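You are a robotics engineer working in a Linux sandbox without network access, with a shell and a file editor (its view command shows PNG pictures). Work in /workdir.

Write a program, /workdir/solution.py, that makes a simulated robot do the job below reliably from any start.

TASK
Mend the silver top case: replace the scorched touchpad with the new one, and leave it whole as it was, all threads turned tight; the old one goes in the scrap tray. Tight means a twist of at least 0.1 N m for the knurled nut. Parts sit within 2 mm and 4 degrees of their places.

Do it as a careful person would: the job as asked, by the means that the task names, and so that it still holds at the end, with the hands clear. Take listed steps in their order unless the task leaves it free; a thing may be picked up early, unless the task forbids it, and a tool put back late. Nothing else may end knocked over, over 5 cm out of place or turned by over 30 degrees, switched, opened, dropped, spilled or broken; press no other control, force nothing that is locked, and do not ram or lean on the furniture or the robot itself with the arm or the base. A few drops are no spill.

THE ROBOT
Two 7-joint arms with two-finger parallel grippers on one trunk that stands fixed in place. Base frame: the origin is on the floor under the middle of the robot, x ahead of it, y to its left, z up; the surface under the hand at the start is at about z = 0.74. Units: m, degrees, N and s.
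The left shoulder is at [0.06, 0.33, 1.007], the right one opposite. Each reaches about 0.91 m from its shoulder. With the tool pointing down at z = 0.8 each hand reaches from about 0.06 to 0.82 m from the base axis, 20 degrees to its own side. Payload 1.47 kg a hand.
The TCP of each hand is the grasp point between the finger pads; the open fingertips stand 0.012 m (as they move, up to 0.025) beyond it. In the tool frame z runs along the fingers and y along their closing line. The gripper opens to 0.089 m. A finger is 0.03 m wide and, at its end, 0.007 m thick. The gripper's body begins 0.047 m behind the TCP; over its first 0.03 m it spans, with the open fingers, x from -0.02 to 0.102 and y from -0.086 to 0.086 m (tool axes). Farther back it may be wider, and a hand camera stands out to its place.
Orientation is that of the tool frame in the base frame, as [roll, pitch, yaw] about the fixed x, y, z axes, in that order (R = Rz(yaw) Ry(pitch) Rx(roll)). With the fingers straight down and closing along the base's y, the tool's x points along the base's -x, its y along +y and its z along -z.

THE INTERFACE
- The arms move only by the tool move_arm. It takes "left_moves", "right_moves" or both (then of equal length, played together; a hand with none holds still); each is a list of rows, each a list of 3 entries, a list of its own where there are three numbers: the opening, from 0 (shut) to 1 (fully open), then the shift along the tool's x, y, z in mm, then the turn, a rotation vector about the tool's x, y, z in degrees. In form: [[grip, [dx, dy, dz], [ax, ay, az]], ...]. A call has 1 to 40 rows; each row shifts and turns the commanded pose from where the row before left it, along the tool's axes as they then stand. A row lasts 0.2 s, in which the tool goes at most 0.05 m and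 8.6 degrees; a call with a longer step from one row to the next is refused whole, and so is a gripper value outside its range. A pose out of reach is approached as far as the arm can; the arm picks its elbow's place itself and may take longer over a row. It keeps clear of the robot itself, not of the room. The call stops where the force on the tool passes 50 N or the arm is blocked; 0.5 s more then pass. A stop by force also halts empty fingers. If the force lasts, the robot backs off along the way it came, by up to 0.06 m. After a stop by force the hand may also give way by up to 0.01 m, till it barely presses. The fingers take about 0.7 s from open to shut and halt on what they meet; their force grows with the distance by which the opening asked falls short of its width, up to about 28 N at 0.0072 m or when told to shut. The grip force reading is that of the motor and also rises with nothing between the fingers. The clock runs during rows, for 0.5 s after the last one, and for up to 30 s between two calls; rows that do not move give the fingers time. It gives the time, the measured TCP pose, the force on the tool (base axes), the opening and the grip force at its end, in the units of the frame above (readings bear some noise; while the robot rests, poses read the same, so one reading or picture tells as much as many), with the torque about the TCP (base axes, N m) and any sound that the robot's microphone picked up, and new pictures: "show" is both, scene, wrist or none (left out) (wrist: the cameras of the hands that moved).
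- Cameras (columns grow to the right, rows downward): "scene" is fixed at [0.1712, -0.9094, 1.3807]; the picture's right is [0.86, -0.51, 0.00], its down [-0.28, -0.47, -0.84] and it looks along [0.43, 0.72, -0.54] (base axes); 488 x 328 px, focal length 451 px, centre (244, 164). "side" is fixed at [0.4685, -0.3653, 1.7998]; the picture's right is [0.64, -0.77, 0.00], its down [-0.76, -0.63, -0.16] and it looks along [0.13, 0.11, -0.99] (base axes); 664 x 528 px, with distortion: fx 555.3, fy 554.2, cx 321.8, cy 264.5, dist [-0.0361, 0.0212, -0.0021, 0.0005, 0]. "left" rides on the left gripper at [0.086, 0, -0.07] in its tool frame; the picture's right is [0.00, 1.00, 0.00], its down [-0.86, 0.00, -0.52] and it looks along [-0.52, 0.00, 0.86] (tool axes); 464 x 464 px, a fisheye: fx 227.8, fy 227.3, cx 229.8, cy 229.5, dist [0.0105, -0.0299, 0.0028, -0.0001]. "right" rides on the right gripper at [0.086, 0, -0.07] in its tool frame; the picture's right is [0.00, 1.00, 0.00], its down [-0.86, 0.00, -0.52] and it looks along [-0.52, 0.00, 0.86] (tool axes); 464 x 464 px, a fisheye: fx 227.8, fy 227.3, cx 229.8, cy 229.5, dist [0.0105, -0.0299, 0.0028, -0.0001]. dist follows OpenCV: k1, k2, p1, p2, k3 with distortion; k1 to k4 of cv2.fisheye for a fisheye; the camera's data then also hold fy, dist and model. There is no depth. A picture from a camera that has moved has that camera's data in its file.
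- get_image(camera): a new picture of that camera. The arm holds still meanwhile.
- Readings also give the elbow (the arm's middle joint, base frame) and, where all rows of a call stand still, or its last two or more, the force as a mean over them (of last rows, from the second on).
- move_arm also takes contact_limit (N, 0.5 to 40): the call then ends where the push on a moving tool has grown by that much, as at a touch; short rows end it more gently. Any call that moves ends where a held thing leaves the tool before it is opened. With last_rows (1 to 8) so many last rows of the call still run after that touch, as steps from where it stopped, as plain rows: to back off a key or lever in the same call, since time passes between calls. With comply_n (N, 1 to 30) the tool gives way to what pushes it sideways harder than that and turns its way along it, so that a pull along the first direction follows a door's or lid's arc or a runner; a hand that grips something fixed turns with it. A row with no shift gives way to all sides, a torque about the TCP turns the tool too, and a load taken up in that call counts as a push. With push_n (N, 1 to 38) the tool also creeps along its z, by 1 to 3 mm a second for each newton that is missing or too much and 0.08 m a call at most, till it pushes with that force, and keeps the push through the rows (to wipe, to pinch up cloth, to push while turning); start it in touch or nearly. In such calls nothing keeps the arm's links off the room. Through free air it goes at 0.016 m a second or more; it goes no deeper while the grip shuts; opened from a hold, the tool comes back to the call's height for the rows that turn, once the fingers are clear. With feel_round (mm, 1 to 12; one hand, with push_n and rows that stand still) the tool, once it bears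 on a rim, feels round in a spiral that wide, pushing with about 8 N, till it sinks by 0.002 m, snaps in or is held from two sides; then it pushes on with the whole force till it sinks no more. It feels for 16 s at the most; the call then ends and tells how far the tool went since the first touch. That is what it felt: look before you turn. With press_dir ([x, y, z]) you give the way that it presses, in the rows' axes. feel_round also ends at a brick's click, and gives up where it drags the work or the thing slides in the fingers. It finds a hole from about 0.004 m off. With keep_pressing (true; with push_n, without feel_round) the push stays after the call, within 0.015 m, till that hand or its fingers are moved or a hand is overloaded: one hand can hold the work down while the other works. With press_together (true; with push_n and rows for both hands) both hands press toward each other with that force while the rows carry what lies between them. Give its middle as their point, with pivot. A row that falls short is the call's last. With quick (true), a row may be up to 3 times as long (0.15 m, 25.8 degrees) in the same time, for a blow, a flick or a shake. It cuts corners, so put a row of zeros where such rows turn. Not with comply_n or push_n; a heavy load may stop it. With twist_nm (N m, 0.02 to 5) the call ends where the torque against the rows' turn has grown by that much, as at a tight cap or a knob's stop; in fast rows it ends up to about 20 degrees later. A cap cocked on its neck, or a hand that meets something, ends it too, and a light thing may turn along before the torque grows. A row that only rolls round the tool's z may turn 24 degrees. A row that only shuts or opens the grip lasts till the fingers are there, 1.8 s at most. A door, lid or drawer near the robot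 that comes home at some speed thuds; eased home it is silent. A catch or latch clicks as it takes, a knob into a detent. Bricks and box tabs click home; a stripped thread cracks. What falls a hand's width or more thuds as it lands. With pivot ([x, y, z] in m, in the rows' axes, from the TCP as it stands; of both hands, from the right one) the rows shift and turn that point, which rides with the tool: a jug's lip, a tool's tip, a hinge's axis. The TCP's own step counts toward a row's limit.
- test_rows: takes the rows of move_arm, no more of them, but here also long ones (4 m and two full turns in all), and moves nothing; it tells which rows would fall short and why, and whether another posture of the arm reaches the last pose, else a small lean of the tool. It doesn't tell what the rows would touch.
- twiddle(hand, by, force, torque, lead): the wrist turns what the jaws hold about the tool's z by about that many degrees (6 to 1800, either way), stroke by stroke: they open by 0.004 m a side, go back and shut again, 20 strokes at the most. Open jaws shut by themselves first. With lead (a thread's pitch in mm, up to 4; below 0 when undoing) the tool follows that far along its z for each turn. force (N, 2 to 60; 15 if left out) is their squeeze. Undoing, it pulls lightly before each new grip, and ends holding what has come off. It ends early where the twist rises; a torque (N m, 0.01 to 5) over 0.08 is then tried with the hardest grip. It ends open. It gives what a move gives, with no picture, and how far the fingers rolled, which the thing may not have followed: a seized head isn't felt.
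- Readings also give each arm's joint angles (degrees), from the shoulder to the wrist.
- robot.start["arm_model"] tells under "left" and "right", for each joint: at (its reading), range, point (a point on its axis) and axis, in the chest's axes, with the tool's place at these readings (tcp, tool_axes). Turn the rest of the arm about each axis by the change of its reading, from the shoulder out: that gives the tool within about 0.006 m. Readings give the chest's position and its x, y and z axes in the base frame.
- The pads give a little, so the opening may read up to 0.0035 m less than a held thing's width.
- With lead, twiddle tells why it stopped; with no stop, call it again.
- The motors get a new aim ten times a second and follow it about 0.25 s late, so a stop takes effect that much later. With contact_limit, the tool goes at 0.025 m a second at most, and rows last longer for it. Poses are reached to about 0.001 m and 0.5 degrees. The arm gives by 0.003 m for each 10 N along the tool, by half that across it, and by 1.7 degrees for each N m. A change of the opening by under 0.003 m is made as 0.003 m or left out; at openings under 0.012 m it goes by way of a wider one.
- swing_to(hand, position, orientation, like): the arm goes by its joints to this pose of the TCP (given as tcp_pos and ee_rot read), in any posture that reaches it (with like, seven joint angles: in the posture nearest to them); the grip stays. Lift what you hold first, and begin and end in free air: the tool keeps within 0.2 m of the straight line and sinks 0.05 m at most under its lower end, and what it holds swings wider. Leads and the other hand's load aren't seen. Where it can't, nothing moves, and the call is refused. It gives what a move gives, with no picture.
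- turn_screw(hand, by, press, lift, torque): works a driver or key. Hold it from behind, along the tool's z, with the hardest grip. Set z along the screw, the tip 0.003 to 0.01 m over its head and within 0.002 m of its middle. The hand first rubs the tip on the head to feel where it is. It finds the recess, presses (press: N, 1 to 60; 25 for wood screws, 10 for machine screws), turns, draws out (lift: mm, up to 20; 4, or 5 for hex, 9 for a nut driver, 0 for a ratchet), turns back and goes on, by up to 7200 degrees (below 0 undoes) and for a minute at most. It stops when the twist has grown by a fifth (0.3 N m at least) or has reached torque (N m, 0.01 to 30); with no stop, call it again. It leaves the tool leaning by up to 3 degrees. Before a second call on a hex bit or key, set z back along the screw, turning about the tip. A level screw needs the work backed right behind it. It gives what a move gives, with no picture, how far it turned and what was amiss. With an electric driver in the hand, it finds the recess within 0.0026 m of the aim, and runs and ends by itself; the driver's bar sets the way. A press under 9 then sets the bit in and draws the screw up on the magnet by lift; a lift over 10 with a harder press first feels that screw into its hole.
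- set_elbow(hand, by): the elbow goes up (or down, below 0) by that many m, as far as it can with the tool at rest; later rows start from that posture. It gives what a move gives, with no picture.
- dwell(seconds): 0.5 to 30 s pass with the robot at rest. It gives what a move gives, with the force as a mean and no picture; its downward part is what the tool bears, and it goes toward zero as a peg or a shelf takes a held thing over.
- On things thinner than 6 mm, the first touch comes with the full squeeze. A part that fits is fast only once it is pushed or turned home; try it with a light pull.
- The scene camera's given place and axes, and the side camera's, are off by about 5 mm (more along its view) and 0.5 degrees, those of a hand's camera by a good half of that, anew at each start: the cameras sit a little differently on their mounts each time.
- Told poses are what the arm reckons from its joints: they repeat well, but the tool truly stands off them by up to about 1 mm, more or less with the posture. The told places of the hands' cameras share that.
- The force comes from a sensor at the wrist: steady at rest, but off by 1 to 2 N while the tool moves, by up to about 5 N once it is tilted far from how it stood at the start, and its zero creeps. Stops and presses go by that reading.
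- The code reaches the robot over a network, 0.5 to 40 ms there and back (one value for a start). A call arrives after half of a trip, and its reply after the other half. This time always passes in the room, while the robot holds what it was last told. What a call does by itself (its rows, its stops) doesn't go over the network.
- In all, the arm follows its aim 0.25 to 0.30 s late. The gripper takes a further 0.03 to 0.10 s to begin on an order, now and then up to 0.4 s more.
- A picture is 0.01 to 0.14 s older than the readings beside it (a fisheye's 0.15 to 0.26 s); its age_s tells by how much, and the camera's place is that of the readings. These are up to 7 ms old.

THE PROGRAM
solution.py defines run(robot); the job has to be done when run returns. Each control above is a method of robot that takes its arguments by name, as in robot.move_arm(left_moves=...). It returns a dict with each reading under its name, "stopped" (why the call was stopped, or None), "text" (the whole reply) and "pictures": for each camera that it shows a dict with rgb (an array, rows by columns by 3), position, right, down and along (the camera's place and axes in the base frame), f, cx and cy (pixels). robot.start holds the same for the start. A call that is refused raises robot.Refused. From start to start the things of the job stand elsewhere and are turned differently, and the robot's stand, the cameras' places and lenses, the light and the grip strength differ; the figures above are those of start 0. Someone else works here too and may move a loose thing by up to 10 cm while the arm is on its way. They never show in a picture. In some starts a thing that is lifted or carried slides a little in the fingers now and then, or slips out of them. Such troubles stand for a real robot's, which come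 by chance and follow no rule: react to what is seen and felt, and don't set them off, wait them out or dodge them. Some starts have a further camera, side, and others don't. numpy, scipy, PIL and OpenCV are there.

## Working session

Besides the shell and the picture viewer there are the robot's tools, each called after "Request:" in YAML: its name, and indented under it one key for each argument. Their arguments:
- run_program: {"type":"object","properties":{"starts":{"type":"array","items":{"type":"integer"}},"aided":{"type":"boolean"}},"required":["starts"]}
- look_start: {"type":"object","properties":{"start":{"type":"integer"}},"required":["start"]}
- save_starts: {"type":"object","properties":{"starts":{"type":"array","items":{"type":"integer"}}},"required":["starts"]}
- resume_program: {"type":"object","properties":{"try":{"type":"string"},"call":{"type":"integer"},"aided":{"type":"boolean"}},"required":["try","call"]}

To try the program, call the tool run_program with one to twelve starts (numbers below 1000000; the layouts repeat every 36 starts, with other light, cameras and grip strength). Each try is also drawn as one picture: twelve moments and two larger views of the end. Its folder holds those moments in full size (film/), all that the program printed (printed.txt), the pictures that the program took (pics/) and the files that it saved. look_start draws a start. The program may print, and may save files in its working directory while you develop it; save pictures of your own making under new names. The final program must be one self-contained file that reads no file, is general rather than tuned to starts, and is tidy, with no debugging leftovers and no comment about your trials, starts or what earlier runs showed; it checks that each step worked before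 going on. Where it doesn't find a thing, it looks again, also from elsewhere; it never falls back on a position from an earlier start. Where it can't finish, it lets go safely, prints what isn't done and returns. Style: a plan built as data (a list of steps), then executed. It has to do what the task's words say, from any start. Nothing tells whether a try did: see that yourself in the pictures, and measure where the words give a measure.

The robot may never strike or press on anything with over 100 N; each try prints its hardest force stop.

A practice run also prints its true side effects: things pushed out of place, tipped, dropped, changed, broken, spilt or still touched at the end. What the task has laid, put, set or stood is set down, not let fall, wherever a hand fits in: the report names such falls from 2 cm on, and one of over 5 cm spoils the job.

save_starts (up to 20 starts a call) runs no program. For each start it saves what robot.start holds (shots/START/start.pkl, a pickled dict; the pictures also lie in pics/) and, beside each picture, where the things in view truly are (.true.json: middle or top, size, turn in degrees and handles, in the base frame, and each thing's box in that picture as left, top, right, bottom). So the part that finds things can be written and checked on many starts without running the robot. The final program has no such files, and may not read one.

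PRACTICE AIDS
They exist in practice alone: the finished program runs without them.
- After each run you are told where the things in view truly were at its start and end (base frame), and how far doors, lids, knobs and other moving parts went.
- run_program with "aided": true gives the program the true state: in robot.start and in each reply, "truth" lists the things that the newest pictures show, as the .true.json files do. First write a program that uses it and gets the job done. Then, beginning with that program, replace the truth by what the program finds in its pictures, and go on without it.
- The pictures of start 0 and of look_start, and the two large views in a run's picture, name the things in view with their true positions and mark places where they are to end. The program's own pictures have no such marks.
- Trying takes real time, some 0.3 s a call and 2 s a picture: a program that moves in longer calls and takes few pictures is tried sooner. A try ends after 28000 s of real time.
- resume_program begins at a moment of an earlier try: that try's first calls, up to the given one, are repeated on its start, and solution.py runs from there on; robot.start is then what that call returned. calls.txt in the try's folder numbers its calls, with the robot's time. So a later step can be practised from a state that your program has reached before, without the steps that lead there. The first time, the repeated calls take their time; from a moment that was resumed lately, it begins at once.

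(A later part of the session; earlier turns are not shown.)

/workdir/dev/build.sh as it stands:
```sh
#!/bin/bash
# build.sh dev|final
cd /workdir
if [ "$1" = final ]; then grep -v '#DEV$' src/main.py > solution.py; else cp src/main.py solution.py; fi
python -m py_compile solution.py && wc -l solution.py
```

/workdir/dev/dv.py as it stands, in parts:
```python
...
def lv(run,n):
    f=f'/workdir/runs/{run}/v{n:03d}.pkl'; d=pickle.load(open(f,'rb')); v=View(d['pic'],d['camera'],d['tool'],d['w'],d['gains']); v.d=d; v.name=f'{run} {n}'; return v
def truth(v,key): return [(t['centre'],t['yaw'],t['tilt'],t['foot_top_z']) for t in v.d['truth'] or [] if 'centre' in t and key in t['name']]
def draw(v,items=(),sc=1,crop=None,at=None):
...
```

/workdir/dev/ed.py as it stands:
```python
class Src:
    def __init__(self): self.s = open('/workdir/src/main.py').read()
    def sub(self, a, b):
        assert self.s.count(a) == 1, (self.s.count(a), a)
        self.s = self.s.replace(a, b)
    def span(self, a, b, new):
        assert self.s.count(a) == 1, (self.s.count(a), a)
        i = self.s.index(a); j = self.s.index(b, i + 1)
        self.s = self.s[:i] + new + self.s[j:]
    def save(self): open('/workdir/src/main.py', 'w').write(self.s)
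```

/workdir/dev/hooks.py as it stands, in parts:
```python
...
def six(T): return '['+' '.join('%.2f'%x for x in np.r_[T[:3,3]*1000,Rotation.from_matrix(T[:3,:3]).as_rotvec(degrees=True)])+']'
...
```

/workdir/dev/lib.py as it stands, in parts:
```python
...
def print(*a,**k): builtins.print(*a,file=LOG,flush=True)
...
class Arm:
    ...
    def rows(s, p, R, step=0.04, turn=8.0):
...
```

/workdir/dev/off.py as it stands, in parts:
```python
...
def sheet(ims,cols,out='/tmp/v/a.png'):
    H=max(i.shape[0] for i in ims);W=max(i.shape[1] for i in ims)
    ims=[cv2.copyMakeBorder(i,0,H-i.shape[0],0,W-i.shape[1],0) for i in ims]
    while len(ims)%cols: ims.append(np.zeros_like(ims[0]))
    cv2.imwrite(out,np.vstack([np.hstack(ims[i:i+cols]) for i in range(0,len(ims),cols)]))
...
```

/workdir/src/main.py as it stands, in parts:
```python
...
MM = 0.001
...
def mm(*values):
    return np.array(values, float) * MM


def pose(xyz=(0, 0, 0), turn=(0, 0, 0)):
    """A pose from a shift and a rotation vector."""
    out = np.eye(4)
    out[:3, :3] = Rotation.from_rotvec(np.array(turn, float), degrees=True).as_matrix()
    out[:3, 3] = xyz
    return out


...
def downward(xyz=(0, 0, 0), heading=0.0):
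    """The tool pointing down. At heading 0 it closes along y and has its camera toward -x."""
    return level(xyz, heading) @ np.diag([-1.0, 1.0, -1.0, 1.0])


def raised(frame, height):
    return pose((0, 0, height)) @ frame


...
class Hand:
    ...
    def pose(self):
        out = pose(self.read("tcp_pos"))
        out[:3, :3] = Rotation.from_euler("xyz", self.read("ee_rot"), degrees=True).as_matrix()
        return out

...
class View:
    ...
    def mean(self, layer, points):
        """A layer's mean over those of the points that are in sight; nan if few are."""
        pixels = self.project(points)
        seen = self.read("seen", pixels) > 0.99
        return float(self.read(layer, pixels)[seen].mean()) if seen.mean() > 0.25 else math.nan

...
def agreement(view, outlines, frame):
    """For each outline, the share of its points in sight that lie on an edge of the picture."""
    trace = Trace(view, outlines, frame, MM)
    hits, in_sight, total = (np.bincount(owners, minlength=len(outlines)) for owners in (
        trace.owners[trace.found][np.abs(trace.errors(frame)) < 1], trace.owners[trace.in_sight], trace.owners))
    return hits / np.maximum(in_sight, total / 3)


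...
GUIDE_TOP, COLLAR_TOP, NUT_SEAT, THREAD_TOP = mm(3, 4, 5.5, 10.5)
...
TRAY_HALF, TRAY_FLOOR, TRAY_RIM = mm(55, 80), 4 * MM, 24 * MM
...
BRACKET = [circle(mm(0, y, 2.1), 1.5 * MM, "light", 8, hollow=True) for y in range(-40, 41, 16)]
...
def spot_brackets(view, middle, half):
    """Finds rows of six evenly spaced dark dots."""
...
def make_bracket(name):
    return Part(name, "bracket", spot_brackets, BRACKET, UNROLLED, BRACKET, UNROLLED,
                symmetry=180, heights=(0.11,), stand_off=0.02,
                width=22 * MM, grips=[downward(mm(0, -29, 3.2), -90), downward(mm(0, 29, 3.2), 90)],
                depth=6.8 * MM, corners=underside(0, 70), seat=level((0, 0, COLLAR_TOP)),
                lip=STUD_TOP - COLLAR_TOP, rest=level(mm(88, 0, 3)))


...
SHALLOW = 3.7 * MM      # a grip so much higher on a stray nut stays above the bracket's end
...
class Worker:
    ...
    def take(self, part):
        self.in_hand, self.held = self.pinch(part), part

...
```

```bash
cd /workdir; cat dev/off.py | head -40; cat > /tmp/a.py <<'E'
from dv import *
ims=[]
for n in (86,87,90,91):
    v=lv('027_start117',n); t=truth(v,'bracket'); print(t)
    ims.append(draw(v,sc=2,crop=300,at=t[0][0]))
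sheet(ims,2)
E
cd dev; python /tmp/a.py 2>&1 | tail; ls /workdir/runs/027_start117 | head -20;  ls /workdir/runs/027_start117/film
```

```text
import pickle,glob,sys,numpy as np,cv2
from scipy.spatial.transform import Rotation
np.set_printoptions(precision=3,suppress=True,linewidth=200)
def loadv(V,f,gains=(1,1,1),mount=np.eye(4)):
    d=pickle.load(open(f,'rb')); T=np.eye(4); T[:3,:3]=d['R']; T[:3,3]=d['p']
    v=V.View(d['pic'],T,d['w'],gains,mount); v.truth=d.get('truth'); v.name=f; return v
def draw(V,v,items,sc=3,crop=None,mask=True):
    im=np.ascontiguousarray(v.lens['rgb'][:,:,::-1]).copy()
    if mask: im[v.layers['seen']<0.5]=(im[v.layers['seen']<0.5]*0.6+[60,0,60]).astype(np.uint8)
    im=cv2.resize(im,None,fx=sc,fy=sc,interpolation=cv2.INTER_CUBIC); allp=[]
    for outlines,T in items:
        for o in outlines:
            for p in v.project(V.apply(T,o.points)):
                allp.append(p); cv2.circle(im,tuple(((p+0.5)*sc*16-8).round().astype(int).tolist()),16,(255,0,255),-1,cv2.LINE_AA,4)
    if crop:
        c=np.clip(np.mean(allp,0) if allp else np.array([230,200]),crop/2,464-crop/2); x,y=((c-crop/2)*sc).astype(int); im=im[y:y+int(crop*sc),x:x+int(crop*sc)].copy()
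    cv2.putText(im,v.name[-28:],(4,14),0,0.45,(0,255,255),1); return im
def sheet(ims,cols,out='/tmp/v/a.png'):
    H=max(i.shape[0] for i in ims);W=max(i.shape[1] for i in ims)
    ims=[cv2.copyMakeBorder(i,0,H-i.shape[0],0,W-i.shape[1],0) for i in ims]
    while len(ims)%cols: ims.append(np.zeros_like(ims[0]))
    cv2.imwrite(out,np.vstack([np.hstack(ims[i:i+cols]) for i in range(0,len(ims),cols)]))
def tr(v,name): return [t for t in v.truth if t['name']==name and 'centre' in t]
def six(T): return np.r_[T[:3,3]*1000,Rotation.from_matrix(T[:3,:3]).as_rotvec(degrees=True)]
Traceback (most recent call last):
  File "/tmp/a.py", line 1, in <module>
    from dv import *
ModuleNotFoundError: No module named 'dv'
calls.txt
film
film.png
joints.txt
log.txt
pics
printed.txt
s0000.0.pkl
s0011.8.pkl
s0039.1.pkl
s0129.9.pkl
s0134.9.pkl
s0225.2.pkl
s0241.5.pkl
s0246.4.pkl
s0264.4.pkl
s0270.1.pkl
s0296.3.pkl
s0324.7.pkl
s0349.9.pkl
00_0s.png
01_31s.png
02_70s.png
03_97s.png
04_136s.png
05_170s.png
06_236s.png
07_293s.png
08_403s.png
09_498s.png
10_646s.png
11_705s.png
```

```bash
cd /workdir/dev; PYTHONPATH=/workdir/dev python /tmp/a.py 2>&1 | tail
```

```text
Traceback (most recent call last):
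  File "/tmp/a.py", line 1, in <module>
    from dv import *
  File "/workdir/dev/dv.py", line 2, in <module>
    from off import sheet, pickle, glob
  File "/workdir/dev/off.py", line 1, in <module>
    import pickle,glob,sys,numpy as np,cv2
ModuleNotFoundError: No module named 'cv2'
```

View /tmp/v/a.png

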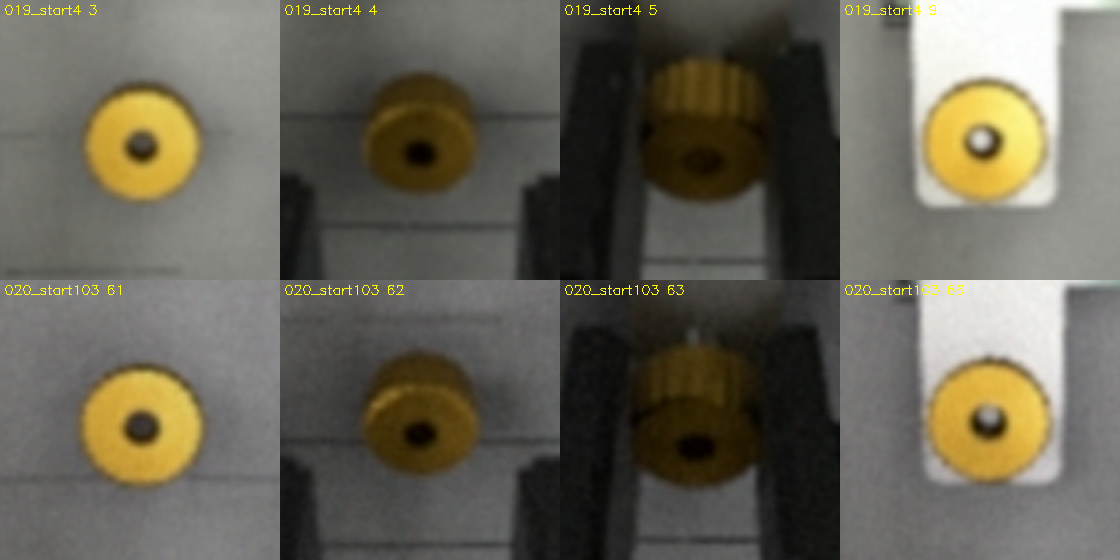

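```bash
cd /workdir/dev; echo $PYTHONPATH; PYTHONPATH=$PYTHONPATH:/workdir/dev python /tmp/a.py 2>&1 | tail
```

```text
[([0.513, -0.3, 0.761], -90.0, 28, [0.752, 0.771])]
[([0.513, -0.3, 0.761], -90.0, 28, [0.752, 0.771])]
[([0.513, -0.299, 0.761], -90.0, 35, [0.75, 0.772])]
[([0.513, -0.299, 0.761], -90.0, 35, [0.75, 0.772])]
```

View /tmp/v/a.png

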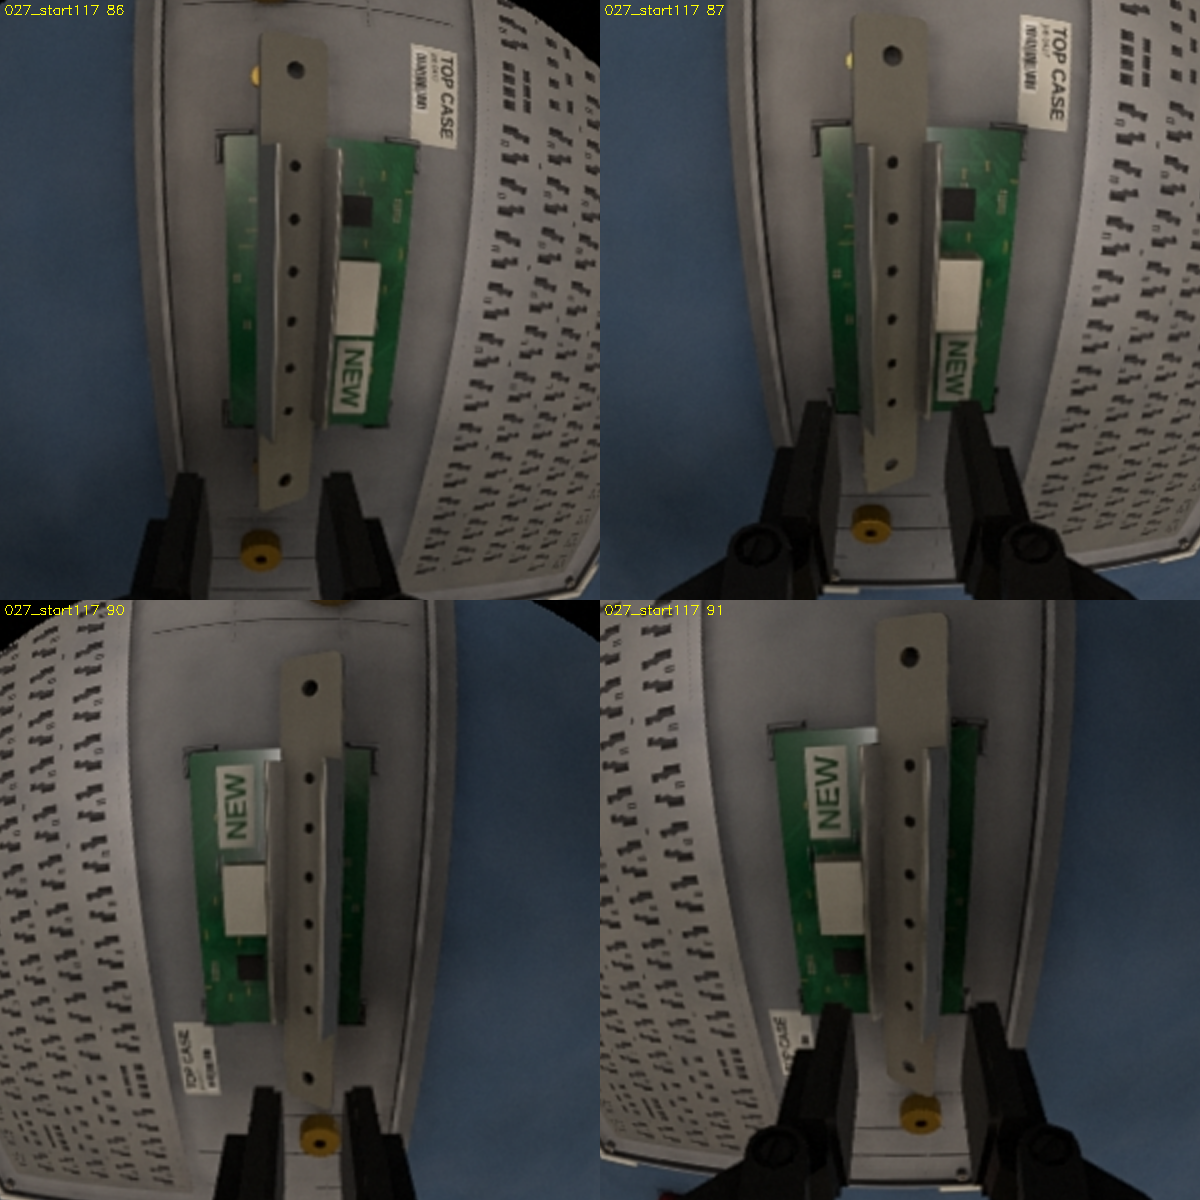

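```bash
cd /workdir; cat runs/027_start114/printed.txt | tail -12;  awk '/STEP fit the bracket 0/{f=1} /STEP start the right/{f=0} f' runs/027_start114/log.txt | grep -v "shows\|drift\|collar\|is_at" | tr -s ' ' | cut -c1-330 | head -70
```

```text
take off the bracket: injected
fit the new touchpad: injected
fit the bracket: injected
fit the bracket: injected
fit the bracket: stopped in row 1 (right hand): the force on the tool passed its limit at 50 N (the readings are from after the stop); the commanded pose is now the measured one
fit the bracket: injected
start the right nut on its stud: injected
start the right nut on its stud: injected
start the left nut on its stud: injected
start the left nut on its stud: injected
start the left nut on its stud: injected
ALL DONE
 450.9 STEP fit the bracket 0
 453.1 look 56 j7 -76.3
 456.1 look 57 j7 -73.5
 456.1 FOUND bracket [593.46 -248.79 751.21 0.93 0.00 0.04] in case [88.31 -0.36 4.20 0.93 0.00 -0.05] [([0.593, -0.25, 0.755], -90.0, 0)] lean 0
 458.6 look 58 j7 -92.2
 461.0 look 59 j7 -72.9
 461.0 case [505.28 -248.48 747.01 0.00 0.00 0.07] 0.14010669683444457
 463.3 look 60 j7 -76.4
 466.1 look 61 j7 -73.1
 466.1 FOUND bracket [593.48 -248.77 750.14 -0.21 -0.00 0.05] in case [88.20 -0.40 3.13 -0.21 -0.00 -0.02] [([0.593, -0.25, 0.755], -90.0, 0)] lean 0
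 475.1 INJECT bracket [-0.09 -0.20 17.83 -0.21 -0.10 -0.17] w 0.0 [('touchpad bracket', [0.006, -0.002, 0.009], -85.0, 0, [0.75, 0.761])]
 475.1 TROUBLE fit the bracket injected
 477.1 STEP fit the bracket 1
 478.9 look 62 j7 -80.6
 481.8 look 63 j7 -80.1
 481.8 FOUND bracket [512.08 -248.83 751.13 -0.20 -0.01 5.36] in case [6.80 -0.36 4.12 -0.20 -0.01 5.30] [([0.511, -0.25, 0.756], -85.0, 0)] lean 0
 488.6 INJECT bracket [6.43 -0.33 10.12 -0.20 0.09 5.34] w 0.0 [('touchpad bracket', [0.007, -0.002, 0.009], -84.0, 0, [0.75, 0.761])]
 488.6 TROUBLE fit the bracket injected
 490.4 STEP fit the bracket 2
 492.2 look 64 j7 -83.6
 495.0 look 65 j7 -80.1
 495.0 FOUND bracket [511.87 -248.89 751.91 0.78 0.04 5.30] in case [6.58 -0.41 4.90 0.78 0.04 5.24] [([0.511, -0.25, 0.756], -85.0, 0)] lean 0
 497.8 mv 6 {'contact_limit': 3} F [ 0.5 -0.5 -0.3] T [0.05, 0.06, 0.0] w 0.0301 z 0.7829 j7 -78.2 stopped in row 6 (right hand): the force on the tool changed by as much as was asked; the commanded pose now lies on the row's line, as far along as the tool go
 499.6 mv 1 {} F [0.8 0.3 0.4] T [-0.01, 0.07, 0.01] w 0.0 z 0.785 j7 -78.7 stops so far: 1, the hardest at 50 N | stopped in row 1 (right hand): the force on the tool passed its limit at 50 N (the readings are from after the stop); the
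 499.6 TROUBLE fit the bracket stopped in row 1 (right hand): the force on the tool passed its limit at 50 N (the readings are from after the stop); the commanded pose is now the measured one
 500.6 mv 1 {} F [0.4 0.1 1.6] T [0.04, 0.06, 0.0] w 0.008 z 0.7857 j7 -78.7 stops so far: 1, the hardest at 50 N
 501.4 mv 1 {} F [-0.1 -0.1 0.2] T [0.04, 0.0, 0.01] w 0.008 z 0.8151 j7 -81.8 stops so far: 1, the hardest at 50 N
 501.4 STEP fit the bracket 3
 502.1 mv 1 {} F [ 0.6 -0.2 -0.5] T [0.06, 0.1, 0.01] w 0.008 z 0.8299 j7 -84.4 stops so far: 1, the hardest at 50 N
 503.2 look 66 j7 -84.3
 504.2 mv 1 {} F [ 0.4 0. -0.3] T [0.04, 0.06, 0.01] w 0.008 z 0.8094 j7 -82.1 stops so far: 1, the hardest at 50 N
 505.2 mv 1 {} F [ 0.4 -0.1 -0.2] T [0.05, 0.06, 0.02] w 0.0301 z 0.8094 j7 -82.1 stops so far: 1, the hardest at 50 N
 506.2 look 67 j7 -82.1
 506.2 FOUND bracket [512.86 -248.91 751.50 0.43 0.03 6.46] in case [7.58 -0.44 4.49 0.43 0.03 6.40] [([0.512, -0.25, 0.756], -84.0, 0)] lean 0
 507.1 mv 1 {} F [ 0.1 -0.5 -0.2] T [0.1, 0.01, 0.0] w 0.0301 z 0.7917 j7 -79.5 stops so far: 1, the hardest at 50 N
 509.1 mv 6 {'contact_limit': 3} F [ 0.3 -0.7 -0.5] T [0.1, 0.06, 0.01] w 0.0301 z 0.7815 j7 -78.6 stops so far: 1, the hardest at 50 N | stopped in row 6 (right hand): the force on the tool changed by as much as was asked; the commanded pose now lies on the 
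 509.9 mv 1 {} F [ 0.3 -0.7 0.1] T [0.11, 0.04, 0.01] w 0.0301 z 0.7818 j7 -78.5 stops so far: 1, the hardest at 50 N
 510.9 mv 1 {} F [-0.4 -0.3 -0.4] T [0.06, 0.07, 0.02] w 0.0221 z 0.7817 j7 -78.6 stops so far: 1, the hardest at 50 N
 512.5 mv 5 {'contact_limit': 8} F [ 0.4 -0.2 -1.4] T [0.03, 0.07, 0.01] w 0.0221 z 0.7958 j7 -79.9 stops so far: 1, the hardest at 50 N
 514.2 mv 6 {} F [ 0.1 0. -0.9] T [0.01, 0.03, 0.01] w 0.0221 z 0.7951 j7 -72.1 stops so far: 1, the hardest at 50 N
 515.6 mv 4 {'contact_limit': 4} F [ 0.5 -0.2 -1.2] T [0.04, 0.08, 0.01] w 0.0221 z 0.7846 j7 -71.6 stops so far: 1, the hardest at 50 N
 517.3 mv 17 {'contact_limit': 2.0} F [ 0.1 -0.5 0.2] T [0.16, 0.02, 0.0] w 0.0221 z 0.7812 j7 -71.6 stops so far: 1, the hardest at 50 N | stopped in row 5 (right hand): the force on the tool changed by as much as was asked; the commanded pose now lies on the 
 518.2 mv 1 {} F [ 0.1 -0.2 -0.3] T [0.06, 0.02, 0.01] w 0.0301 z 0.7811 j7 -71.7 stops so far: 1, the hardest at 50 N
 518.2 STEP fit the bracket 4
 519.0 mv 1 {} F [-0.1 0.3 0. ] T [-0.03, -0.01, 0.0] w 0.0301 z 0.8021 j7 -72.8 stops so far: 1, the hardest at 50 N
 519.8 mv 1 {} F [ 0.3 -0.4 0. ] T [0.08, 0.05, 0.01] w 0.0301 z 0.8295 j7 -76.3 stops so far: 1, the hardest at 50 N
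 520.9 look 68 j7 -76.3
 522.7 mv 1 {} F [ 0.5 -0.2 0. ] T [0.05, 0.08, 0.01] w 0.0301 z 0.809 j7 -72.9 stops so far: 1, the hardest at 50 N
 523.5 mv 1 {} F [ 0.6 -0.1 -0.1] T [0.04, 0.1, 0.01] w 0.0301 z 0.809 j7 -72.9 stops so far: 1, the hardest at 50 N
 524.5 look 69 j7 -72.9
 524.5 FOUND bracket [593.78 -247.69 751.34 0.76 0.00 0.30] in case [88.50 0.69 4.33 0.76 0.00 0.23] [([0.593, -0.249, 0.755], -90.0, 0)] lean 0
 526.8 mv 4 {} F [ 0.2 -0.5 -0.3] T [0.11, 0.04, 0.02] w 0.0301 z 0.8028 j7 -92.4 stops so far: 1, the hardest at 50 N
 527.8 look 70 j7 -92.4
 530.1 mv 4 {} F [0.1 0. 0. ] T [0.03, 0.01, 0.01] w 0.0301 z 0.8028 j7 -73.3 stops so far: 1, the hardest at 50 N
 531.1 look 71 j7 -73.3
 531.1 case [505.03 -248.65 747.01 0.00 0.00 0.05] 0.14017162520450926
 532.4 mv 3 {} F [-0.2 -0.1 -0.5] T [0.04, -0.04, 0.01] w 0.0301 z 0.8287 j7 -76.4 stops so far: 1, the hardest at 50 N
 533.4 look 72 j7 -76.3
 535.2 mv 1 {} F [ 0.1 -0.4 -0.4] T [0.08, 0.03, 0.01] w 0.0301 z 0.8096 j7 -72.9 stops so far: 1, the hardest at 50 N
 536.0 mv 1 {} F [ 0.1 -0.5 -0.5] T [0.09, 0.01, 0.01] w 0.0301 z 0.8097 j7 -73.0 stops so far: 1, the hardest at 50 N
 537.0 look 73 j7 -73.0
 537.0 FOUND bracket [593.78 -247.72 750.54 0.12 -0.00 0.24] in case [88.74 0.85 3.53 0.12 -0.00 0.19] [([0.593, -0.249, 0.755], -90.0, 0)] lean 0
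 537.9 mv 1 {} F [ 0.2 -0.3 -0.2] T [0.06, 0.02, 0.0] w 0.0301 z 0.7903 j7 -72.0 stops so far: 1, the hardest at 50 N
 539.7 mv 6 {'contact_limit': 3} F [ 0.2 -0.4 -0.4] T [0.09, 0.03, 0.01] w 0.0301 z 0.7781 j7 -71.5 stops so far: 1, the hardest at 50 N
 540.7 mv 1 {} F [ 0. -0.4 0. ] T [0.04, 0.02, 0.01] w 0.0221 z 0.7783 j7 -71.5 stops so far: 1, the hardest at 50 N
 542.3 mv 5 {'contact_limit': 8} F [ 0.3 0.1 -1. ] T [-0.01, 0.06, 0.01] w 0.0221 z 0.7922 j7 -72.2 stops so far: 1, the hardest at 50 N
 545.6 INJECT bracket [29.47 0.56 17.48 0.02 -0.10 0.05] w 0.0 [('touchpad bracket', [0.053, -0.001, 0.007], -90.0, 11, [0.747, 0.762])]
 545.6 TROUBLE fit the bracket injected
 546.9 mv 1 {} F [ 0.4 -0.1 -0.5] T [0.04, 0.07, 0.01] w 0.0301 z 0.7923 j7 -72.8 stops so far: 1, the hardest at 50 N
 547.6 mv 1 {} F [-0.2 -0.3 0. ] T [0.07, -0.02, 0.01] w 0.0301 z 0.8218 j7 -75.2 stops so far: 1, the hardest at 50 N
```

```bash
cd /workdir; grep -n "TROUBLE" runs/027_start120/log.txt | grep -v injected; grep -n TROUBLE runs/027_start113/log.txt | grep -v injected;  grep -n TROUBLE runs/027_start118/log.txt | grep -v injected
```

```text
62: 244.4 TROUBLE take off the left nut the part slipped out of the fingers
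73: 254.9 TROUBLE take off the left nut the fingers don't get down beside the left nut
85: 266.3 TROUBLE take off the left nut the fingers shut to 0.0 mm, not 18 mm
385: 641.9 TROUBLE start the right nut on its stud the part slipped out of the fingers
444: 719.9 TROUBLE start the right nut on its stud the right nut doesn't sit right in the fingers
180: 387.9 TROUBLE fit the new touchpad the new touchpad isn't where it just was
262: 509.7 TROUBLE fit the bracket the fingers shut to 8.4 mm, not 22 mm
274: 519.5 TROUBLE fit the bracket the fingers shut to 5.6 mm, not 22 mm
285: 534.9 TROUBLE fit the bracket the fingers shut to 8.8 mm, not 22 mm
296: 544.9 TROUBLE fit the bracket the fingers shut to 8.4 mm, not 22 mm
307: 559.5 TROUBLE fit the bracket the fingers shut to 5.6 mm, not 22 mm
318: 570.6 TROUBLE fit the bracket the fingers shut to 0.0 mm, not 22 mm
```

```bash
cd /workdir/dev; cat > /tmp/a.py <<'E'
from dv import *
ims=[]
for r,n,k in (('027_start114',64,'bracket'),('027_start114',65,'bracket'),('027_start114',67,'bracket')):
    v=lv(r,n); t=truth(v,k); print(t)
    ims.append(draw(v,sc=1.5,crop=340,at=t[0][0]))
sheet(ims,3)
E
PYTHONPATH=$PYTHONPATH:/workdir/dev python /tmp/a.py; sed -n 55,100p ../runs/027_start120/log.txt | grep -v "shows\|drift" | tr -s ' ' | cut -c1-260; sed -n 436,470p ../runs/027_start120/log.txt | grep -v "shows\|drift" | tr -s ' ' | cut -c1-260
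```

```text
[([0.511, -0.25, 0.756], -85.0, 0, [0.75, 0.761])]
[([0.511, -0.25, 0.756], -85.0, 0, [0.75, 0.761])]
[([0.512, -0.25, 0.756], -84.0, 0, [0.75, 0.761])]
 155.4 is_at left nut 45.75 [4.63]
 155.4 is_at left nut 0.75 [-0.87]
 184.4 mv 13 {} F [-1. 1.5 4.1] T [-0.04, 0.04, -0.02] w 0.0171 z 0.7822 j7 -155.6 
 185.2 mv 1 {} F [-1.1 1.1 3.8] T [-0.02, 0.07, -0.01] w 0.0171 z 0.7822 j7 -155.6 
 221.0 mv 13 {} F [-1.6 -0.1 4.3] T [0.0, 0.1, -0.01] w 0.018 z 0.7851 j7 -155.7 
 244.4 mv 13 {} F [0.6 0.1 0.8] T [0.0, 0.09, 0.0] w 0.0 z 0.7929 j7 -86.3 stopped in row 10 (right hand): the held thing left the tool; the commanded pose is now the measured one
 244.4 TROUBLE take off the left nut the part slipped out of the fingers
 246.1 STEP take off the left nut 1
 248.6 look 15 j7 -68.0
 251.4 look 16 j7 -58.7
 251.4 body [504.74 -159.61 756.43 -37.99 -42.15 1.38] 57 0.42
 251.4 FOUND left nut [504.74 -159.61 746.17 0.00 0.00 48.72] in case [-0.40 90.76 -1.19 -0.00 0.00 48.89] [([0.504, -0.16, 0.755], 137.0, 20), ([0.504, -0.368, 0.752], 104.0, 0)] lean 57
 251.4 is_at left nut 24.24 [-1.19]
 251.4 is_at left nut 20.76 [-6.69]
 254.9 mv 7 {'contact_limit': 3} F [0.3 0.1 0.8] T [-0.02, 0.05, 0.0] w 0.0261 z 0.7849 j7 -101.7 stopped in row 5 (right hand): the force on the tool changed by as much as was asked; the commanded pose now lies on the row's line, as far along as the tool go
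 254.9 TROUBLE take off the left nut the fingers don't get down beside the left nut
 255.8 STEP take off the left nut 2
 257.8 look 17 j7 -110.9
 261.4 look 18 j7 -59.1
 261.4 body [504.75 -159.34 757.82 3.08 -2.78 -1.91] 4 0.43
 261.4 FOUND left nut [504.75 -159.34 752.18 0.00 0.00 -43.00] in case [-0.39 91.04 4.82 -0.00 -0.00 -42.83] [([0.504, -0.16, 0.755], 137.0, 20), ([0.504, -0.368, 0.752], 104.0, 0)] lean 4
 261.4 is_at left nut 23.96 [4.82]
 261.4 is_at left nut 21.04 [-0.68]
 266.3 TROUBLE take off the left nut the fingers shut to 0.0 mm, not 18 mm
 268.0 STEP take off the left nut 3
 271.8 look 19 j7 74.5
 275.6 look 20 j7 113.9
 275.6 FOUND left nut [501.05 -155.31 746.77 0.00 -0.00 -0.00] in case [-4.10 95.06 -0.59 -0.00 -0.00 0.17] [([0.5, -0.155, 0.752], 163.0, 0), ([0.504, -0.367, 0.752], 104.0, 0)] lean 0
 275.6 is_at left nut 19.94 [-0.59]
 275.6 is_at left nut 25.06 [-6.09]
 286.4 INJECT left nut [0.19 115.07 4.11 -0.00 -0.00 0.27] w 0.0 [('knurled nut', [0.0, 0.115, 0.005], 165.0, 0, [0.747, 0.758]), ('knurled nut', [-0.001, -0.117, 0.005], 104.0, 0, [0.747, 0.758])]
 286.4 TROUBLE take off the left nut injected
 288.2 STEP take off the left nut 4
 294.2 look 21 j7 -65.9
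 711.9 look 109 j7 -85.4
 711.9 FOUND right nut [505.39 -365.37 746.24 -0.00 -0.00 -0.00] in case [1.06 -113.93 -1.13 -0.00 -0.00 -0.05] [([0.505, -0.136, 0.752], 165.0, 0), ([0.505, -0.364, 0.752], 71.0, 0)] lean 0
 711.9 is_at right nut 43.93 [-6.63]
 711.9 is_at right nut 43.93 [-6.63]
 711.9 is_at right nut 1.07 [-1.13]
 719.9 look 110 j7 -77.4
 719.9 held right nut in case [-0.40 -65.40 17.99 -0.01 0.02 0.01] slid [-0.35 5.33 -0.00 0.00 0.00 -0.00] [0.5 1. ]
 719.9 TROUBLE start the right nut on its stud the right nut doesn't sit right in the fingers
 723.9 mv 5 {'contact_limit': 4} F [1. 0. 0.7] T [0.0, 0.13, 0.0] w 0.0171 z 0.7804 j7 -82.1 stopped in row 5 (right hand): the force on the tool changed by as much as was asked; the commanded pose now lies on the row's line, as far along as the tool go
 725.6 STEP start the right nut on its stud 7
 728.3 look 111 j7 -96.0
 731.9 look 112 j7 -85.3
 731.9 FOUND right nut [504.55 -366.67 746.46 -0.00 0.00 -0.00] in case [0.22 -115.24 -0.91 -0.00 0.00 -0.05] [([0.505, -0.136, 0.752], 165.0, 0), ([0.504, -0.366, 0.752], 75.0, 0)] lean 0
 731.9 is_at right nut 45.24 [-6.41]
 731.9 is_at right nut 45.24 [-6.41]
 731.9 is_at right nut 0.24 [-0.91]
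 740.1 look 113 j7 -78.1
 740.1 held right nut in case [-1.30 -70.79 18.71 -0.01 0.01 0.03] slid [-0.90 -0.56 -0.00 0.00 -0.00 -0.00] [0.64 0.83]
 742.1 look 114 j7 -77.7
 742.1 held right nut in case [0.00 -69.44 17.28 0.02 0.02 0.03] slid [0.01 0.21 -0.00 0.00 -0.00 -0.00] [0.64 0.75]
 744.2 look 115 j7 -77.9
 744.2 held right nut in case [0.36 -69.84 18.19 0.00 0.00 0.04] slid [0.11 -0.08 -0.00 0.00 -0.00 -0.00] [0.58 0.83]
 746.5 mv 19 {'contact_limit': 4} F [ 0.7 -0.1 0.1] T [0.01, 0.11, 0.0] w 0.0171 z 0.787 j7 -77.1 stopped in row 9 (right hand): the force on the tool changed by as much as was asked; the commanded pose now lies on the row's line, as far along as the tool go
 751.2 look 116 j7 141.9
 751.2 held right nut in case [2.05 -69.42 8.96 -0.07 -0.21 127.78] slid [0.16 -0.61 -0.00 0.00 -0.00 -0.00] [1. 1.]
 751.2 is_at right nut 2.05 [3.46]
 752.3 STEP start the right nut on its stud 8
 760.4 look 117 j7 -95.0
 763.2 look 118 j7 -84.3
```

View /tmp/v/a.png

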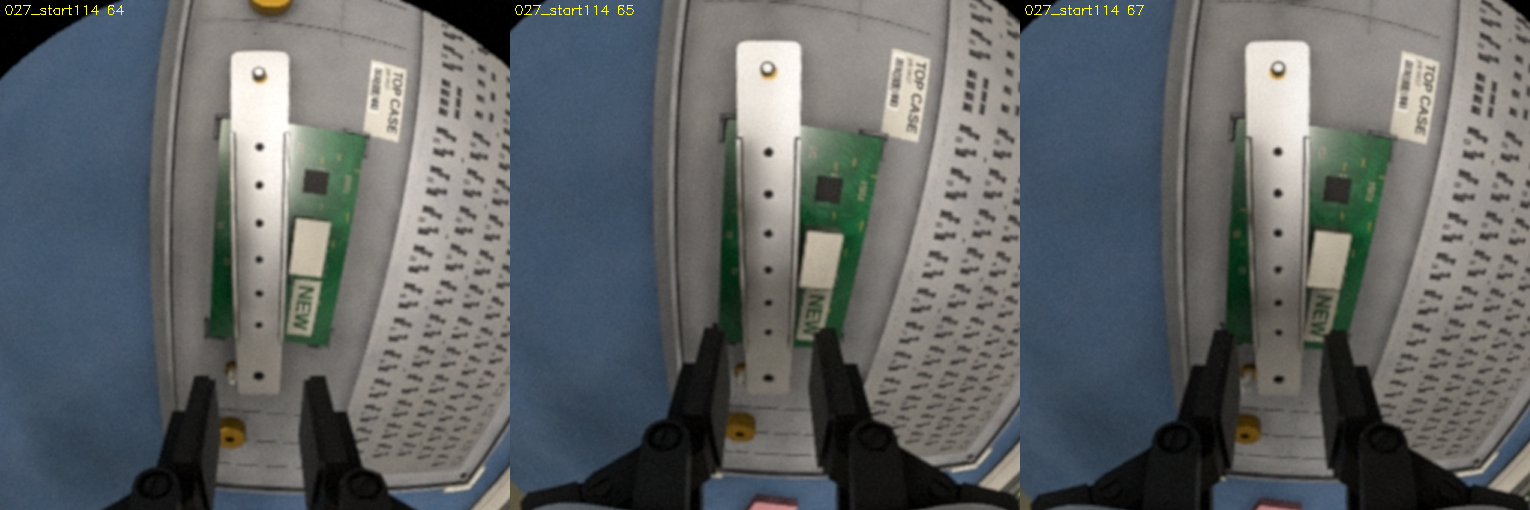

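```bash
cd /workdir/dev; cat > /tmp/e.py <<'E'
from ed import Src
S=Src()
S.sub('''    depth: float            # how far the fingertips reach below the top of what they hold
''','')
S.sub('''depth=7.7 * MM, corners=np.zeros''','''corners=np.zeros''')
S.sub('''depth=6.8 * MM, corners''','''corners''')
S.sub('''depth=6.5 * MM, corners''','''corners''')
S.sub('''downward(mm(0, -29, 3.2), -90), downward(mm(0, 29, 3.2), 90)''','''downward(mm(0, -31, 3.2), -90), downward(mm(0, 31, 3.2), 90)''')
S.sub('''pose((0, 0, -part.depth - 5 * MM))''','''pose((0, 0, -18 * MM))''')
S.sub('''> part.depth - 3 * MM:''','''> 2.5 * MM:''')
S.sub('''            part.grip = raised(part.grip, SHALLOW)
        self.take(part)
''','''            part.grip = raised(part.grip, SHALLOW)
        else:
            # A bracket that leans on the studs reaches down to the touchpad with one edge.
            part.frame = raised(part.frame, min(self.case[2, 3] + COLLAR_TOP - part.frame[2, 3], 0))
        self.take(part)
''')
S.save()
E
PYTHONPATH=$PYTHONPATH:/workdir/dev python /tmp/e.py; ./build.sh dev; cd ..; ls runs/027_start117/s0578* runs/027_start118/s049* runs/027_start118/s050* runs/027_start114/s0490*; grep -n " 578\.[0-9]" runs/027_start117/calls.txt | head -3 | cut -c1-200; head -3 runs/027_start117/calls.txt | cut -c1-200;  grep -n " 490\.[0-9]" runs/027_start114/calls.txt | cut -c1-200; grep "STEP fit the bracket\|INJECT bracket\|FOUND bracket" runs/027_start118/log.txt | tr -s ' ' | cut -c1-220 | tail -32
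```

```text
1159 solution.py
runs/027_start114/s0490.4.pkl
runs/027_start117/s0578.6.pkl
runs/027_start118/s0501.5.pkl
514:514 578.6 s move_arm
1 3.6 s move_arm
2 10.8 s move_arm
3 11.8 s dwell
405:405 490.4 s move_arm
 235.2 FOUND bracket [554.01 -298.36 750.91 0.44 -0.00 0.02] in case [0.09 0.82 4.21 0.44 -0.00 -0.09] [([0.554, -0.299, 0.756], -90.0, 0)] lean 0
 242.3 INJECT bracket [0.06 0.83 18.00 0.24 0.10 0.80] w 0.0 [('touchpad bracket', [0.0, 0.0, 0.009], -90.0, 0, [0.751, 0.761])]
 248.5 FOUND bracket [553.37 -298.90 750.19 -0.23 -0.00 0.13] in case [-0.55 0.28 3.49 -0.23 -0.00 0.02] [([0.554, -0.299, 0.756], -90.0, 0)] lean 0
 257.7 INJECT bracket [88.53 -0.13 17.75 -0.13 -0.10 0.10] w 0.0 [('touchpad bracket', [0.086, -0.002, 0.008], -90.0, 0, [0.75, 0.76])]
 265.4 FOUND bracket [640.02 -299.98 750.20 0.69 0.00 0.41] in case [86.09 -0.96 3.50 0.69 0.00 0.30] [([0.64, -0.301, 0.755], -90.0, 0)] lean 0
 474.2 STEP fit the bracket 0
 479.3 FOUND bracket [640.11 -300.03 750.36 0.84 0.00 0.36] in case [85.92 -1.34 3.66 0.84 0.00 0.24] [([0.64, -0.301, 0.755], -90.0, 0)] lean 0
 490.4 FOUND bracket [640.21 -299.95 750.51 0.80 0.00 0.43] in case [86.03 -1.50 3.81 0.80 0.00 0.29] [([0.64, -0.301, 0.755], -90.0, 0)] lean 0
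 499.1 INJECT bracket [1.51 0.07 23.56 -0.30 -0.60 -0.14] w 0.0 [('touchpad bracket', [0.003, 0.001, 0.016], -90.0, 69, [0.75, 0.775])]
 501.5 STEP fit the bracket 1
 506.0 FOUND bracket [566.63 -298.00 755.55 0.41 -0.00 0.13] in case [12.45 0.64 8.85 0.41 -0.00 -0.01] [([0.565, -0.299, 0.76], -90.0, 29)] lean 0
 511.3 STEP fit the bracket 2
 515.9 FOUND bracket [565.71 -297.94 755.73 0.31 -0.00 -0.17] in case [11.53 0.70 9.03 0.31 -0.00 -0.31] [([0.565, -0.299, 0.76], -90.0, 27)] lean 0
 522.5 STEP fit the bracket 3
 531.2 FOUND bracket [567.04 -298.37 755.71 -0.06 -0.00 1.09] in case [12.85 0.26 9.01 -0.06 -0.00 0.95] [([0.566, -0.299, 0.76], -89.0, 29)] lean 0
 536.5 STEP fit the bracket 4
 541.2 FOUND bracket [566.26 -298.48 755.50 0.07 0.00 0.65] in case [12.07 0.15 8.80 0.07 0.00 0.51] [([0.565, -0.299, 0.76], -89.0, 27)] lean 0
 546.9 STEP fit the bracket 5
 555.9 FOUND bracket [565.67 -298.19 755.24 0.26 0.00 0.20] in case [11.49 0.45 8.54 0.26 0.00 0.06] [([0.564, -0.299, 0.76], -90.0, 26)] lean 0
 561.9 STEP fit the bracket 6
 567.0 FOUND bracket [669.36 -271.47 773.40 1.60 -0.00 0.05] in case [115.24 26.91 26.70 1.60 -0.00 -0.09] [([0.559, -0.3, 0.76], -94.0, 11)] lean 0
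 572.2 STEP fit the bracket 7
 581.6 FOUND bracket [557.96 -299.43 755.30 2.24 -0.03 -3.76] in case [3.78 -0.77 8.60 2.24 -0.04 -3.91] [([0.559, -0.3, 0.76], -94.0, 11)] lean 0
 591.9 STEP fit the bracket 8
 601.3 FOUND bracket [641.20 -297.92 750.69 1.03 0.00 0.10] in case [87.01 0.53 3.99 1.03 -0.00 -0.04] [([0.641, -0.299, 0.755], -90.0, 0)] lean 0
 611.2 FOUND bracket [641.11 -298.04 750.08 0.38 -0.00 0.08] in case [87.81 0.42 3.38 0.38 -0.00 0.01] [([0.641, -0.299, 0.755], -90.0, 0)] lean 0
 617.6 INJECT bracket [87.21 0.52 11.79 0.38 0.60 0.13] w 0.0 [('touchpad bracket', [0.087, -0.0, 0.008], -90.0, 0, [0.75, 0.76])]
 619.5 STEP fit the bracket 9
 624.1 FOUND bracket [640.02 -298.08 750.52 1.04 0.00 0.36] in case [86.72 0.39 3.82 1.04 0.00 0.29] [([0.64, -0.299, 0.755], -90.0, 0)] lean 0
 633.9 FOUND bracket [640.13 -298.15 750.07 0.26 0.00 0.43] in case [86.73 0.24 3.37 0.26 0.00 0.29] [([0.64, -0.299, 0.755], -90.0, 0)] lean 0
 652.9 STEP fit the bracket 10
 658.1 FOUND bracket [553.58 -298.04 750.82 0.19 0.00 0.41] in case [0.18 0.55 4.12 0.19 0.00 0.28] [([0.554, -0.299, 0.756], -90.0, 0)] lean 0ls: cannot access 'runs/027_start118/s049*': No such file or directory
```

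```bash
cd /workdir; grep -h "shows new touchpad\|shows scorched" runs/02[0567]*/log.txt | python -c "
import sys,re,numpy as np
z=[]
for l in sys.stdin:
    a=re.findall(r'\[([^\]]*)\]',l); p=list(map(float,a[0].split())); s=list(map(float,a[1].split()))
    if min(s)>0.5 and np.mean(s)>0.7: z.append(p[2])
z=np.array(z); print(len(z), np.percentile(z,[0,1,10,50,90,99,100])); print(np.sort(z)[-15:])
"; grep -h "shows bracket" runs/02[0567]*/log.txt | python -c "
import sys,re,numpy as np
z=[]
for l in sys.stdin:
    a=re.findall(r'\[([^\]]*)\]',l); p=list(map(float,a[0].split())); s=list(map(float,a[1].split()))
    if min(s)>0.5 and np.mean(s)>0.7: z.append(p[2])
z=np.array(z); print(len(z), np.percentile(z,[0,1,10,50,90,99,100])); print(np.sort(z)[-15:])
"; grep -h "shows .* nut" runs/02[0567]*/log.txt | python -c "
import sys,re,numpy as np
z=[]
for l in sys.stdin:
    a=re.findall(r'\[([^\]]*)\]',l); p=list(map(float,a[0].split())); s=list(map(float,a[1].split()))
    if min(s)>0.5 and np.mean(s)>0.7: z.append(p[2])
z=np.array(z); print(len(z), np.percentile(z,[0,1,10,50,90,99,100])); print(np.sort(z)[-15:])
"; sed -n 307,320p runs/027_start118/log.txt | tr -s ' ' | cut -c1-200; grep -n " 501\.5" runs/027_start118/calls.txt
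```

```text
560 [738.81   739.3677 740.17   747.155  752.298  760.0869 764.33  ]
[759.69 759.73 759.73 759.76 759.77 759.91 759.99 760.03 760.05 760.14
 760.77 763.88 764.05 764.26 764.33]
508 [748.79   749.1807 749.8    750.69   751.932  759.3972 773.4   ]
[757.11 757.12 757.16 757.25 757.31 757.37 757.44 757.46 757.5  759.54
 759.67 759.76 760.06 772.52 773.4 ]
536 [688.65   745.465  746.61   748.715  756.655  761.8155 762.96  ]
[758.04 758.28 758.56 759.01 761.29 761.34 761.46 761.49 761.64 761.91
 762.   762.01 762.01 762.63 762.96]
 559.5 TROUBLE fit the bracket the fingers shut to 5.6 mm, not 22 mm
 561.9 STEP fit the bracket 6
 563.8 look 75 j7 -92.6
 563.8 shows bracket [669.53 -271.35 772.52 0.28 0.00 -0.21] [0.88 0.88 0.88 0.88 0.88 0.88]
 565.0 drift [-0.32 -0.22 -1.58]
 567.0 look 76 j7 -86.5
 567.0 shows bracket [669.36 -271.47 773.40 1.60 -0.00 0.05] [1. 1. 0.75 1. 1. 0.62]
 567.0 FOUND bracket [669.36 -271.47 773.40 1.60 -0.00 0.05] in case [115.24 26.91 26.70 1.60 -0.00 -0.09] [([0.559, -0.3, 0.76], -94.0, 11)] lean 0
 567.0 is_at bracket 115.35 [20.75 24.65 20.75 24.65]
 567.0 is_at bracket 27.35 [21.75 25.65 21.75 25.65]
 567.8 drift [-0.19 0.88 0.62]
 570.6 TROUBLE fit the bracket the fingers shut to 0.0 mm, not 22 mm
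 572.2 STEP fit the bracket 7
 577.2 drift [-0.22 -1.03 0.49]
399:399 501.5 s move_arm
```

```bash
cd /workdir/dev; cat > /tmp/e.py <<'E'
from ed import Src
S=Src()
S.sub('''plausible = -0.012 < frame[2, 3] - self.table < 0.04 and''','''plausible = -12 * MM < frame[2, 3] - self.table < TRAY_RIM + 4 * MM and''')
S.sub('''for _, frame in rows[:3]]''','''for _, frame in rows[:10]]''')
S.save()
E
export PYTHONPATH=$PYTHONPATH:/workdir/dev; python /tmp/e.py; ./build.sh dev; cat > /tmp/a.py <<'E'
from dv import *
import time
for r,n in (('027_start118',75),('027_start118',73),('027_start117',86),('027_start114',56)):
    v=lv(r,n); t=truth(v,'bracket'); print(r,n,t)
    t0=time.time(); rows=spot_brackets(v,np.array(t[0][0])-[0,0,0.004],0.12); print(time.time()-t0)
    b=make_bracket('b')
    for f in rows: print('   ',six(f),agreement(v,BRACKET,f).round(2))
v=lv('027_start118',75); sheet([draw(v,sc=2)],1)
E
python /tmp/a.py
```

```text
1159 solution.py
027_start118 75 [([0.559, -0.3, 0.76], -94.0, 11, [0.749, 0.771])]
0.21449804306030273
    [557.78 -298.70 754.63 2.85 -0.10 -3.82] [1. 1. 1. 1. 1. 1.]
    [621.73 -272.39 773.72 2.27 0.02 1.02] [0.88 0.88 0.88 0.88 0.88 1.  ]
    [623.18 -288.34 772.83 0.42 -0.00 -0.78] [0.88 0.75 0.88 0.75 0.75 0.75]
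    [623.05 -304.20 772.96 0.66 -0.00 -0.71] [0.88 0.88 0.88 0.75 0.75 0.75]
    [637.66 -252.69 774.39 2.89 0.02 1.42] [0.88 0.88 0.88 0.88 0.25 1.  ]
    [639.24 -284.67 772.61 0.85 -0.00 -0.32] [0.88 0.88 0.88 0.88 0.88 0.75]
    [638.24 -259.76 773.37 2.62 0.03 1.53] [0.88 0.88 0.88 0.88 0.88 1.  ]
    [623.35 -279.55 772.71 0.62 -0.00 0.81] [0.75 0.88 0.75 0.62 0.62 0.75]
    [654.53 -299.70 773.08 0.81 -0.00 -0.35] [0.88 0.88 0.88 0.75 0.88 0.75]
    [654.76 -283.98 772.44 0.34 -0.00 -0.58] [0.88 0.88 0.88 0.88 0.88 0.75]
027_start118 73 [([0.564, -0.299, 0.76], -90.0, 26, [0.751, 0.77])]
0.21738076210021973
    [565.57 -298.19 755.29 -0.00 -0.00 0.27] [1. 1. 1. 1. 1. 1.]
    [669.61 -262.37 772.48 0.59 -0.00 0.38] [0.88 0.88 0.88 0.88 0.88 1.  ]
    [669.83 -271.53 772.32 0.80 -0.00 0.23] [0.88 0.88 0.88 0.88 0.88 0.88]
    [670.11 -303.54 771.84 0.15 -0.00 0.13] [0.88 0.88 0.88 0.88 0.88 0.88]
    [669.91 -287.54 772.04 0.40 -0.00 0.03] [0.88 0.88 0.88 0.88 0.88 0.88]
    [669.61 -294.35 772.54 0.32 -0.00 0.50] [0.88 0.88 0.88 0.88 0.88 0.88]
    [669.69 -278.36 772.37 0.15 -0.00 0.34] [0.88 0.88 0.88 0.88 0.88 0.88]
    [670.29 -319.64 771.56 0.00 -0.00 -0.03] [0.88 0.88 0.88 0.88 0.88 0.88]
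    [669.55 -310.24 772.68 0.59 -0.00 0.72] [0.88 0.88 0.88 0.88 0.88 0.88]
    [669.65 -326.14 772.76 0.67 -0.00 0.94] [0.88 0.88 0.88 0.88 0.88 0.88]
027_start117 86 [([0.513, -0.3, 0.761], -90.0, 28, [0.752, 0.771])]
0.2157440185546875
    [510.47 -299.21 757.01 0.40 0.00 -0.11] [1. 1. 1. 1. 1. 1.]
    [616.33 -288.84 770.71 0.08 -0.00 0.13] [0.88 0.88 0.88 0.88 0.88 0.88]
    [616.29 -279.76 770.60 0.28 -0.00 0.14] [0.88 0.88 0.88 0.88 0.88 0.88]
    [616.25 -295.75 770.64 0.09 -0.00 0.13] [0.88 0.88 0.88 0.88 0.88 0.88]
    [616.26 -304.82 770.81 0.50 -0.00 0.51] [0.88 0.88 0.88 0.88 0.88 0.88]
    [616.54 -320.92 770.46 0.07 -0.00 -0.01] [0.88 0.88 0.88 0.88 0.88 0.88]
    [616.33 -311.75 770.64 0.22 -0.00 0.46] [0.88 0.88 0.88 0.88 0.88 0.88]
    [616.01 -327.50 771.07 0.40 -0.00 0.81] [0.88 1.   0.88 0.88 0.88 0.88]
    [615.86 -343.14 771.60 0.53 -0.00 1.38] [0.88 0.88 1.   0.88 0.88 0.88]
    [616.66 -336.93 770.38 0.37 -0.00 0.08] [0.88 0.88 0.88 0.88 0.88 0.88]
027_start114 56 [([0.593, -0.25, 0.755], -90.0, 0, [0.75, 0.76])]
0.21726727485656738
    [593.49 -248.88 750.33 0.06 -0.00 0.09] [1. 1. 1. 1. 1. 1.]
    [604.02 -202.53 772.28 2.92 0.05 2.04] [0.75 0.75 0.88 0.75 0.38 0.88]
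    [603.87 -194.48 773.11 -0.33 -0.01 1.83] [0.75 0.88 0.88 0.75 0.5  0.88]
    [604.43 -218.34 774.00 4.16 0.03 0.83] [0.88 0.88 0.75 1.   0.88 0.62]
    [619.08 -218.17 772.02 0.48 -0.00 0.13] [0.88 0.75 0.75 0.75 0.75 0.75]
    [670.34 -218.38 763.30 0.40 -0.00 0.31] [1.   0.88 0.88 0.88 0.88 0.88]
    [604.81 -250.49 771.59 -0.36 0.00 -0.16] [1.   1.   1.   1.   0.88 0.88]
    [604.68 -234.54 771.34 -0.30 -0.00 0.33] [1.   1.   1.   0.75 0.88 0.88]
    [633.93 -253.43 772.78 0.99 -0.00 -0.28] [0.88 0.75 0.88 0.75 0.75 0.75]
    [604.57 -226.48 772.10 -0.10 -0.00 0.34] [1.   0.88 0.88 1.   1.   0.88]
```

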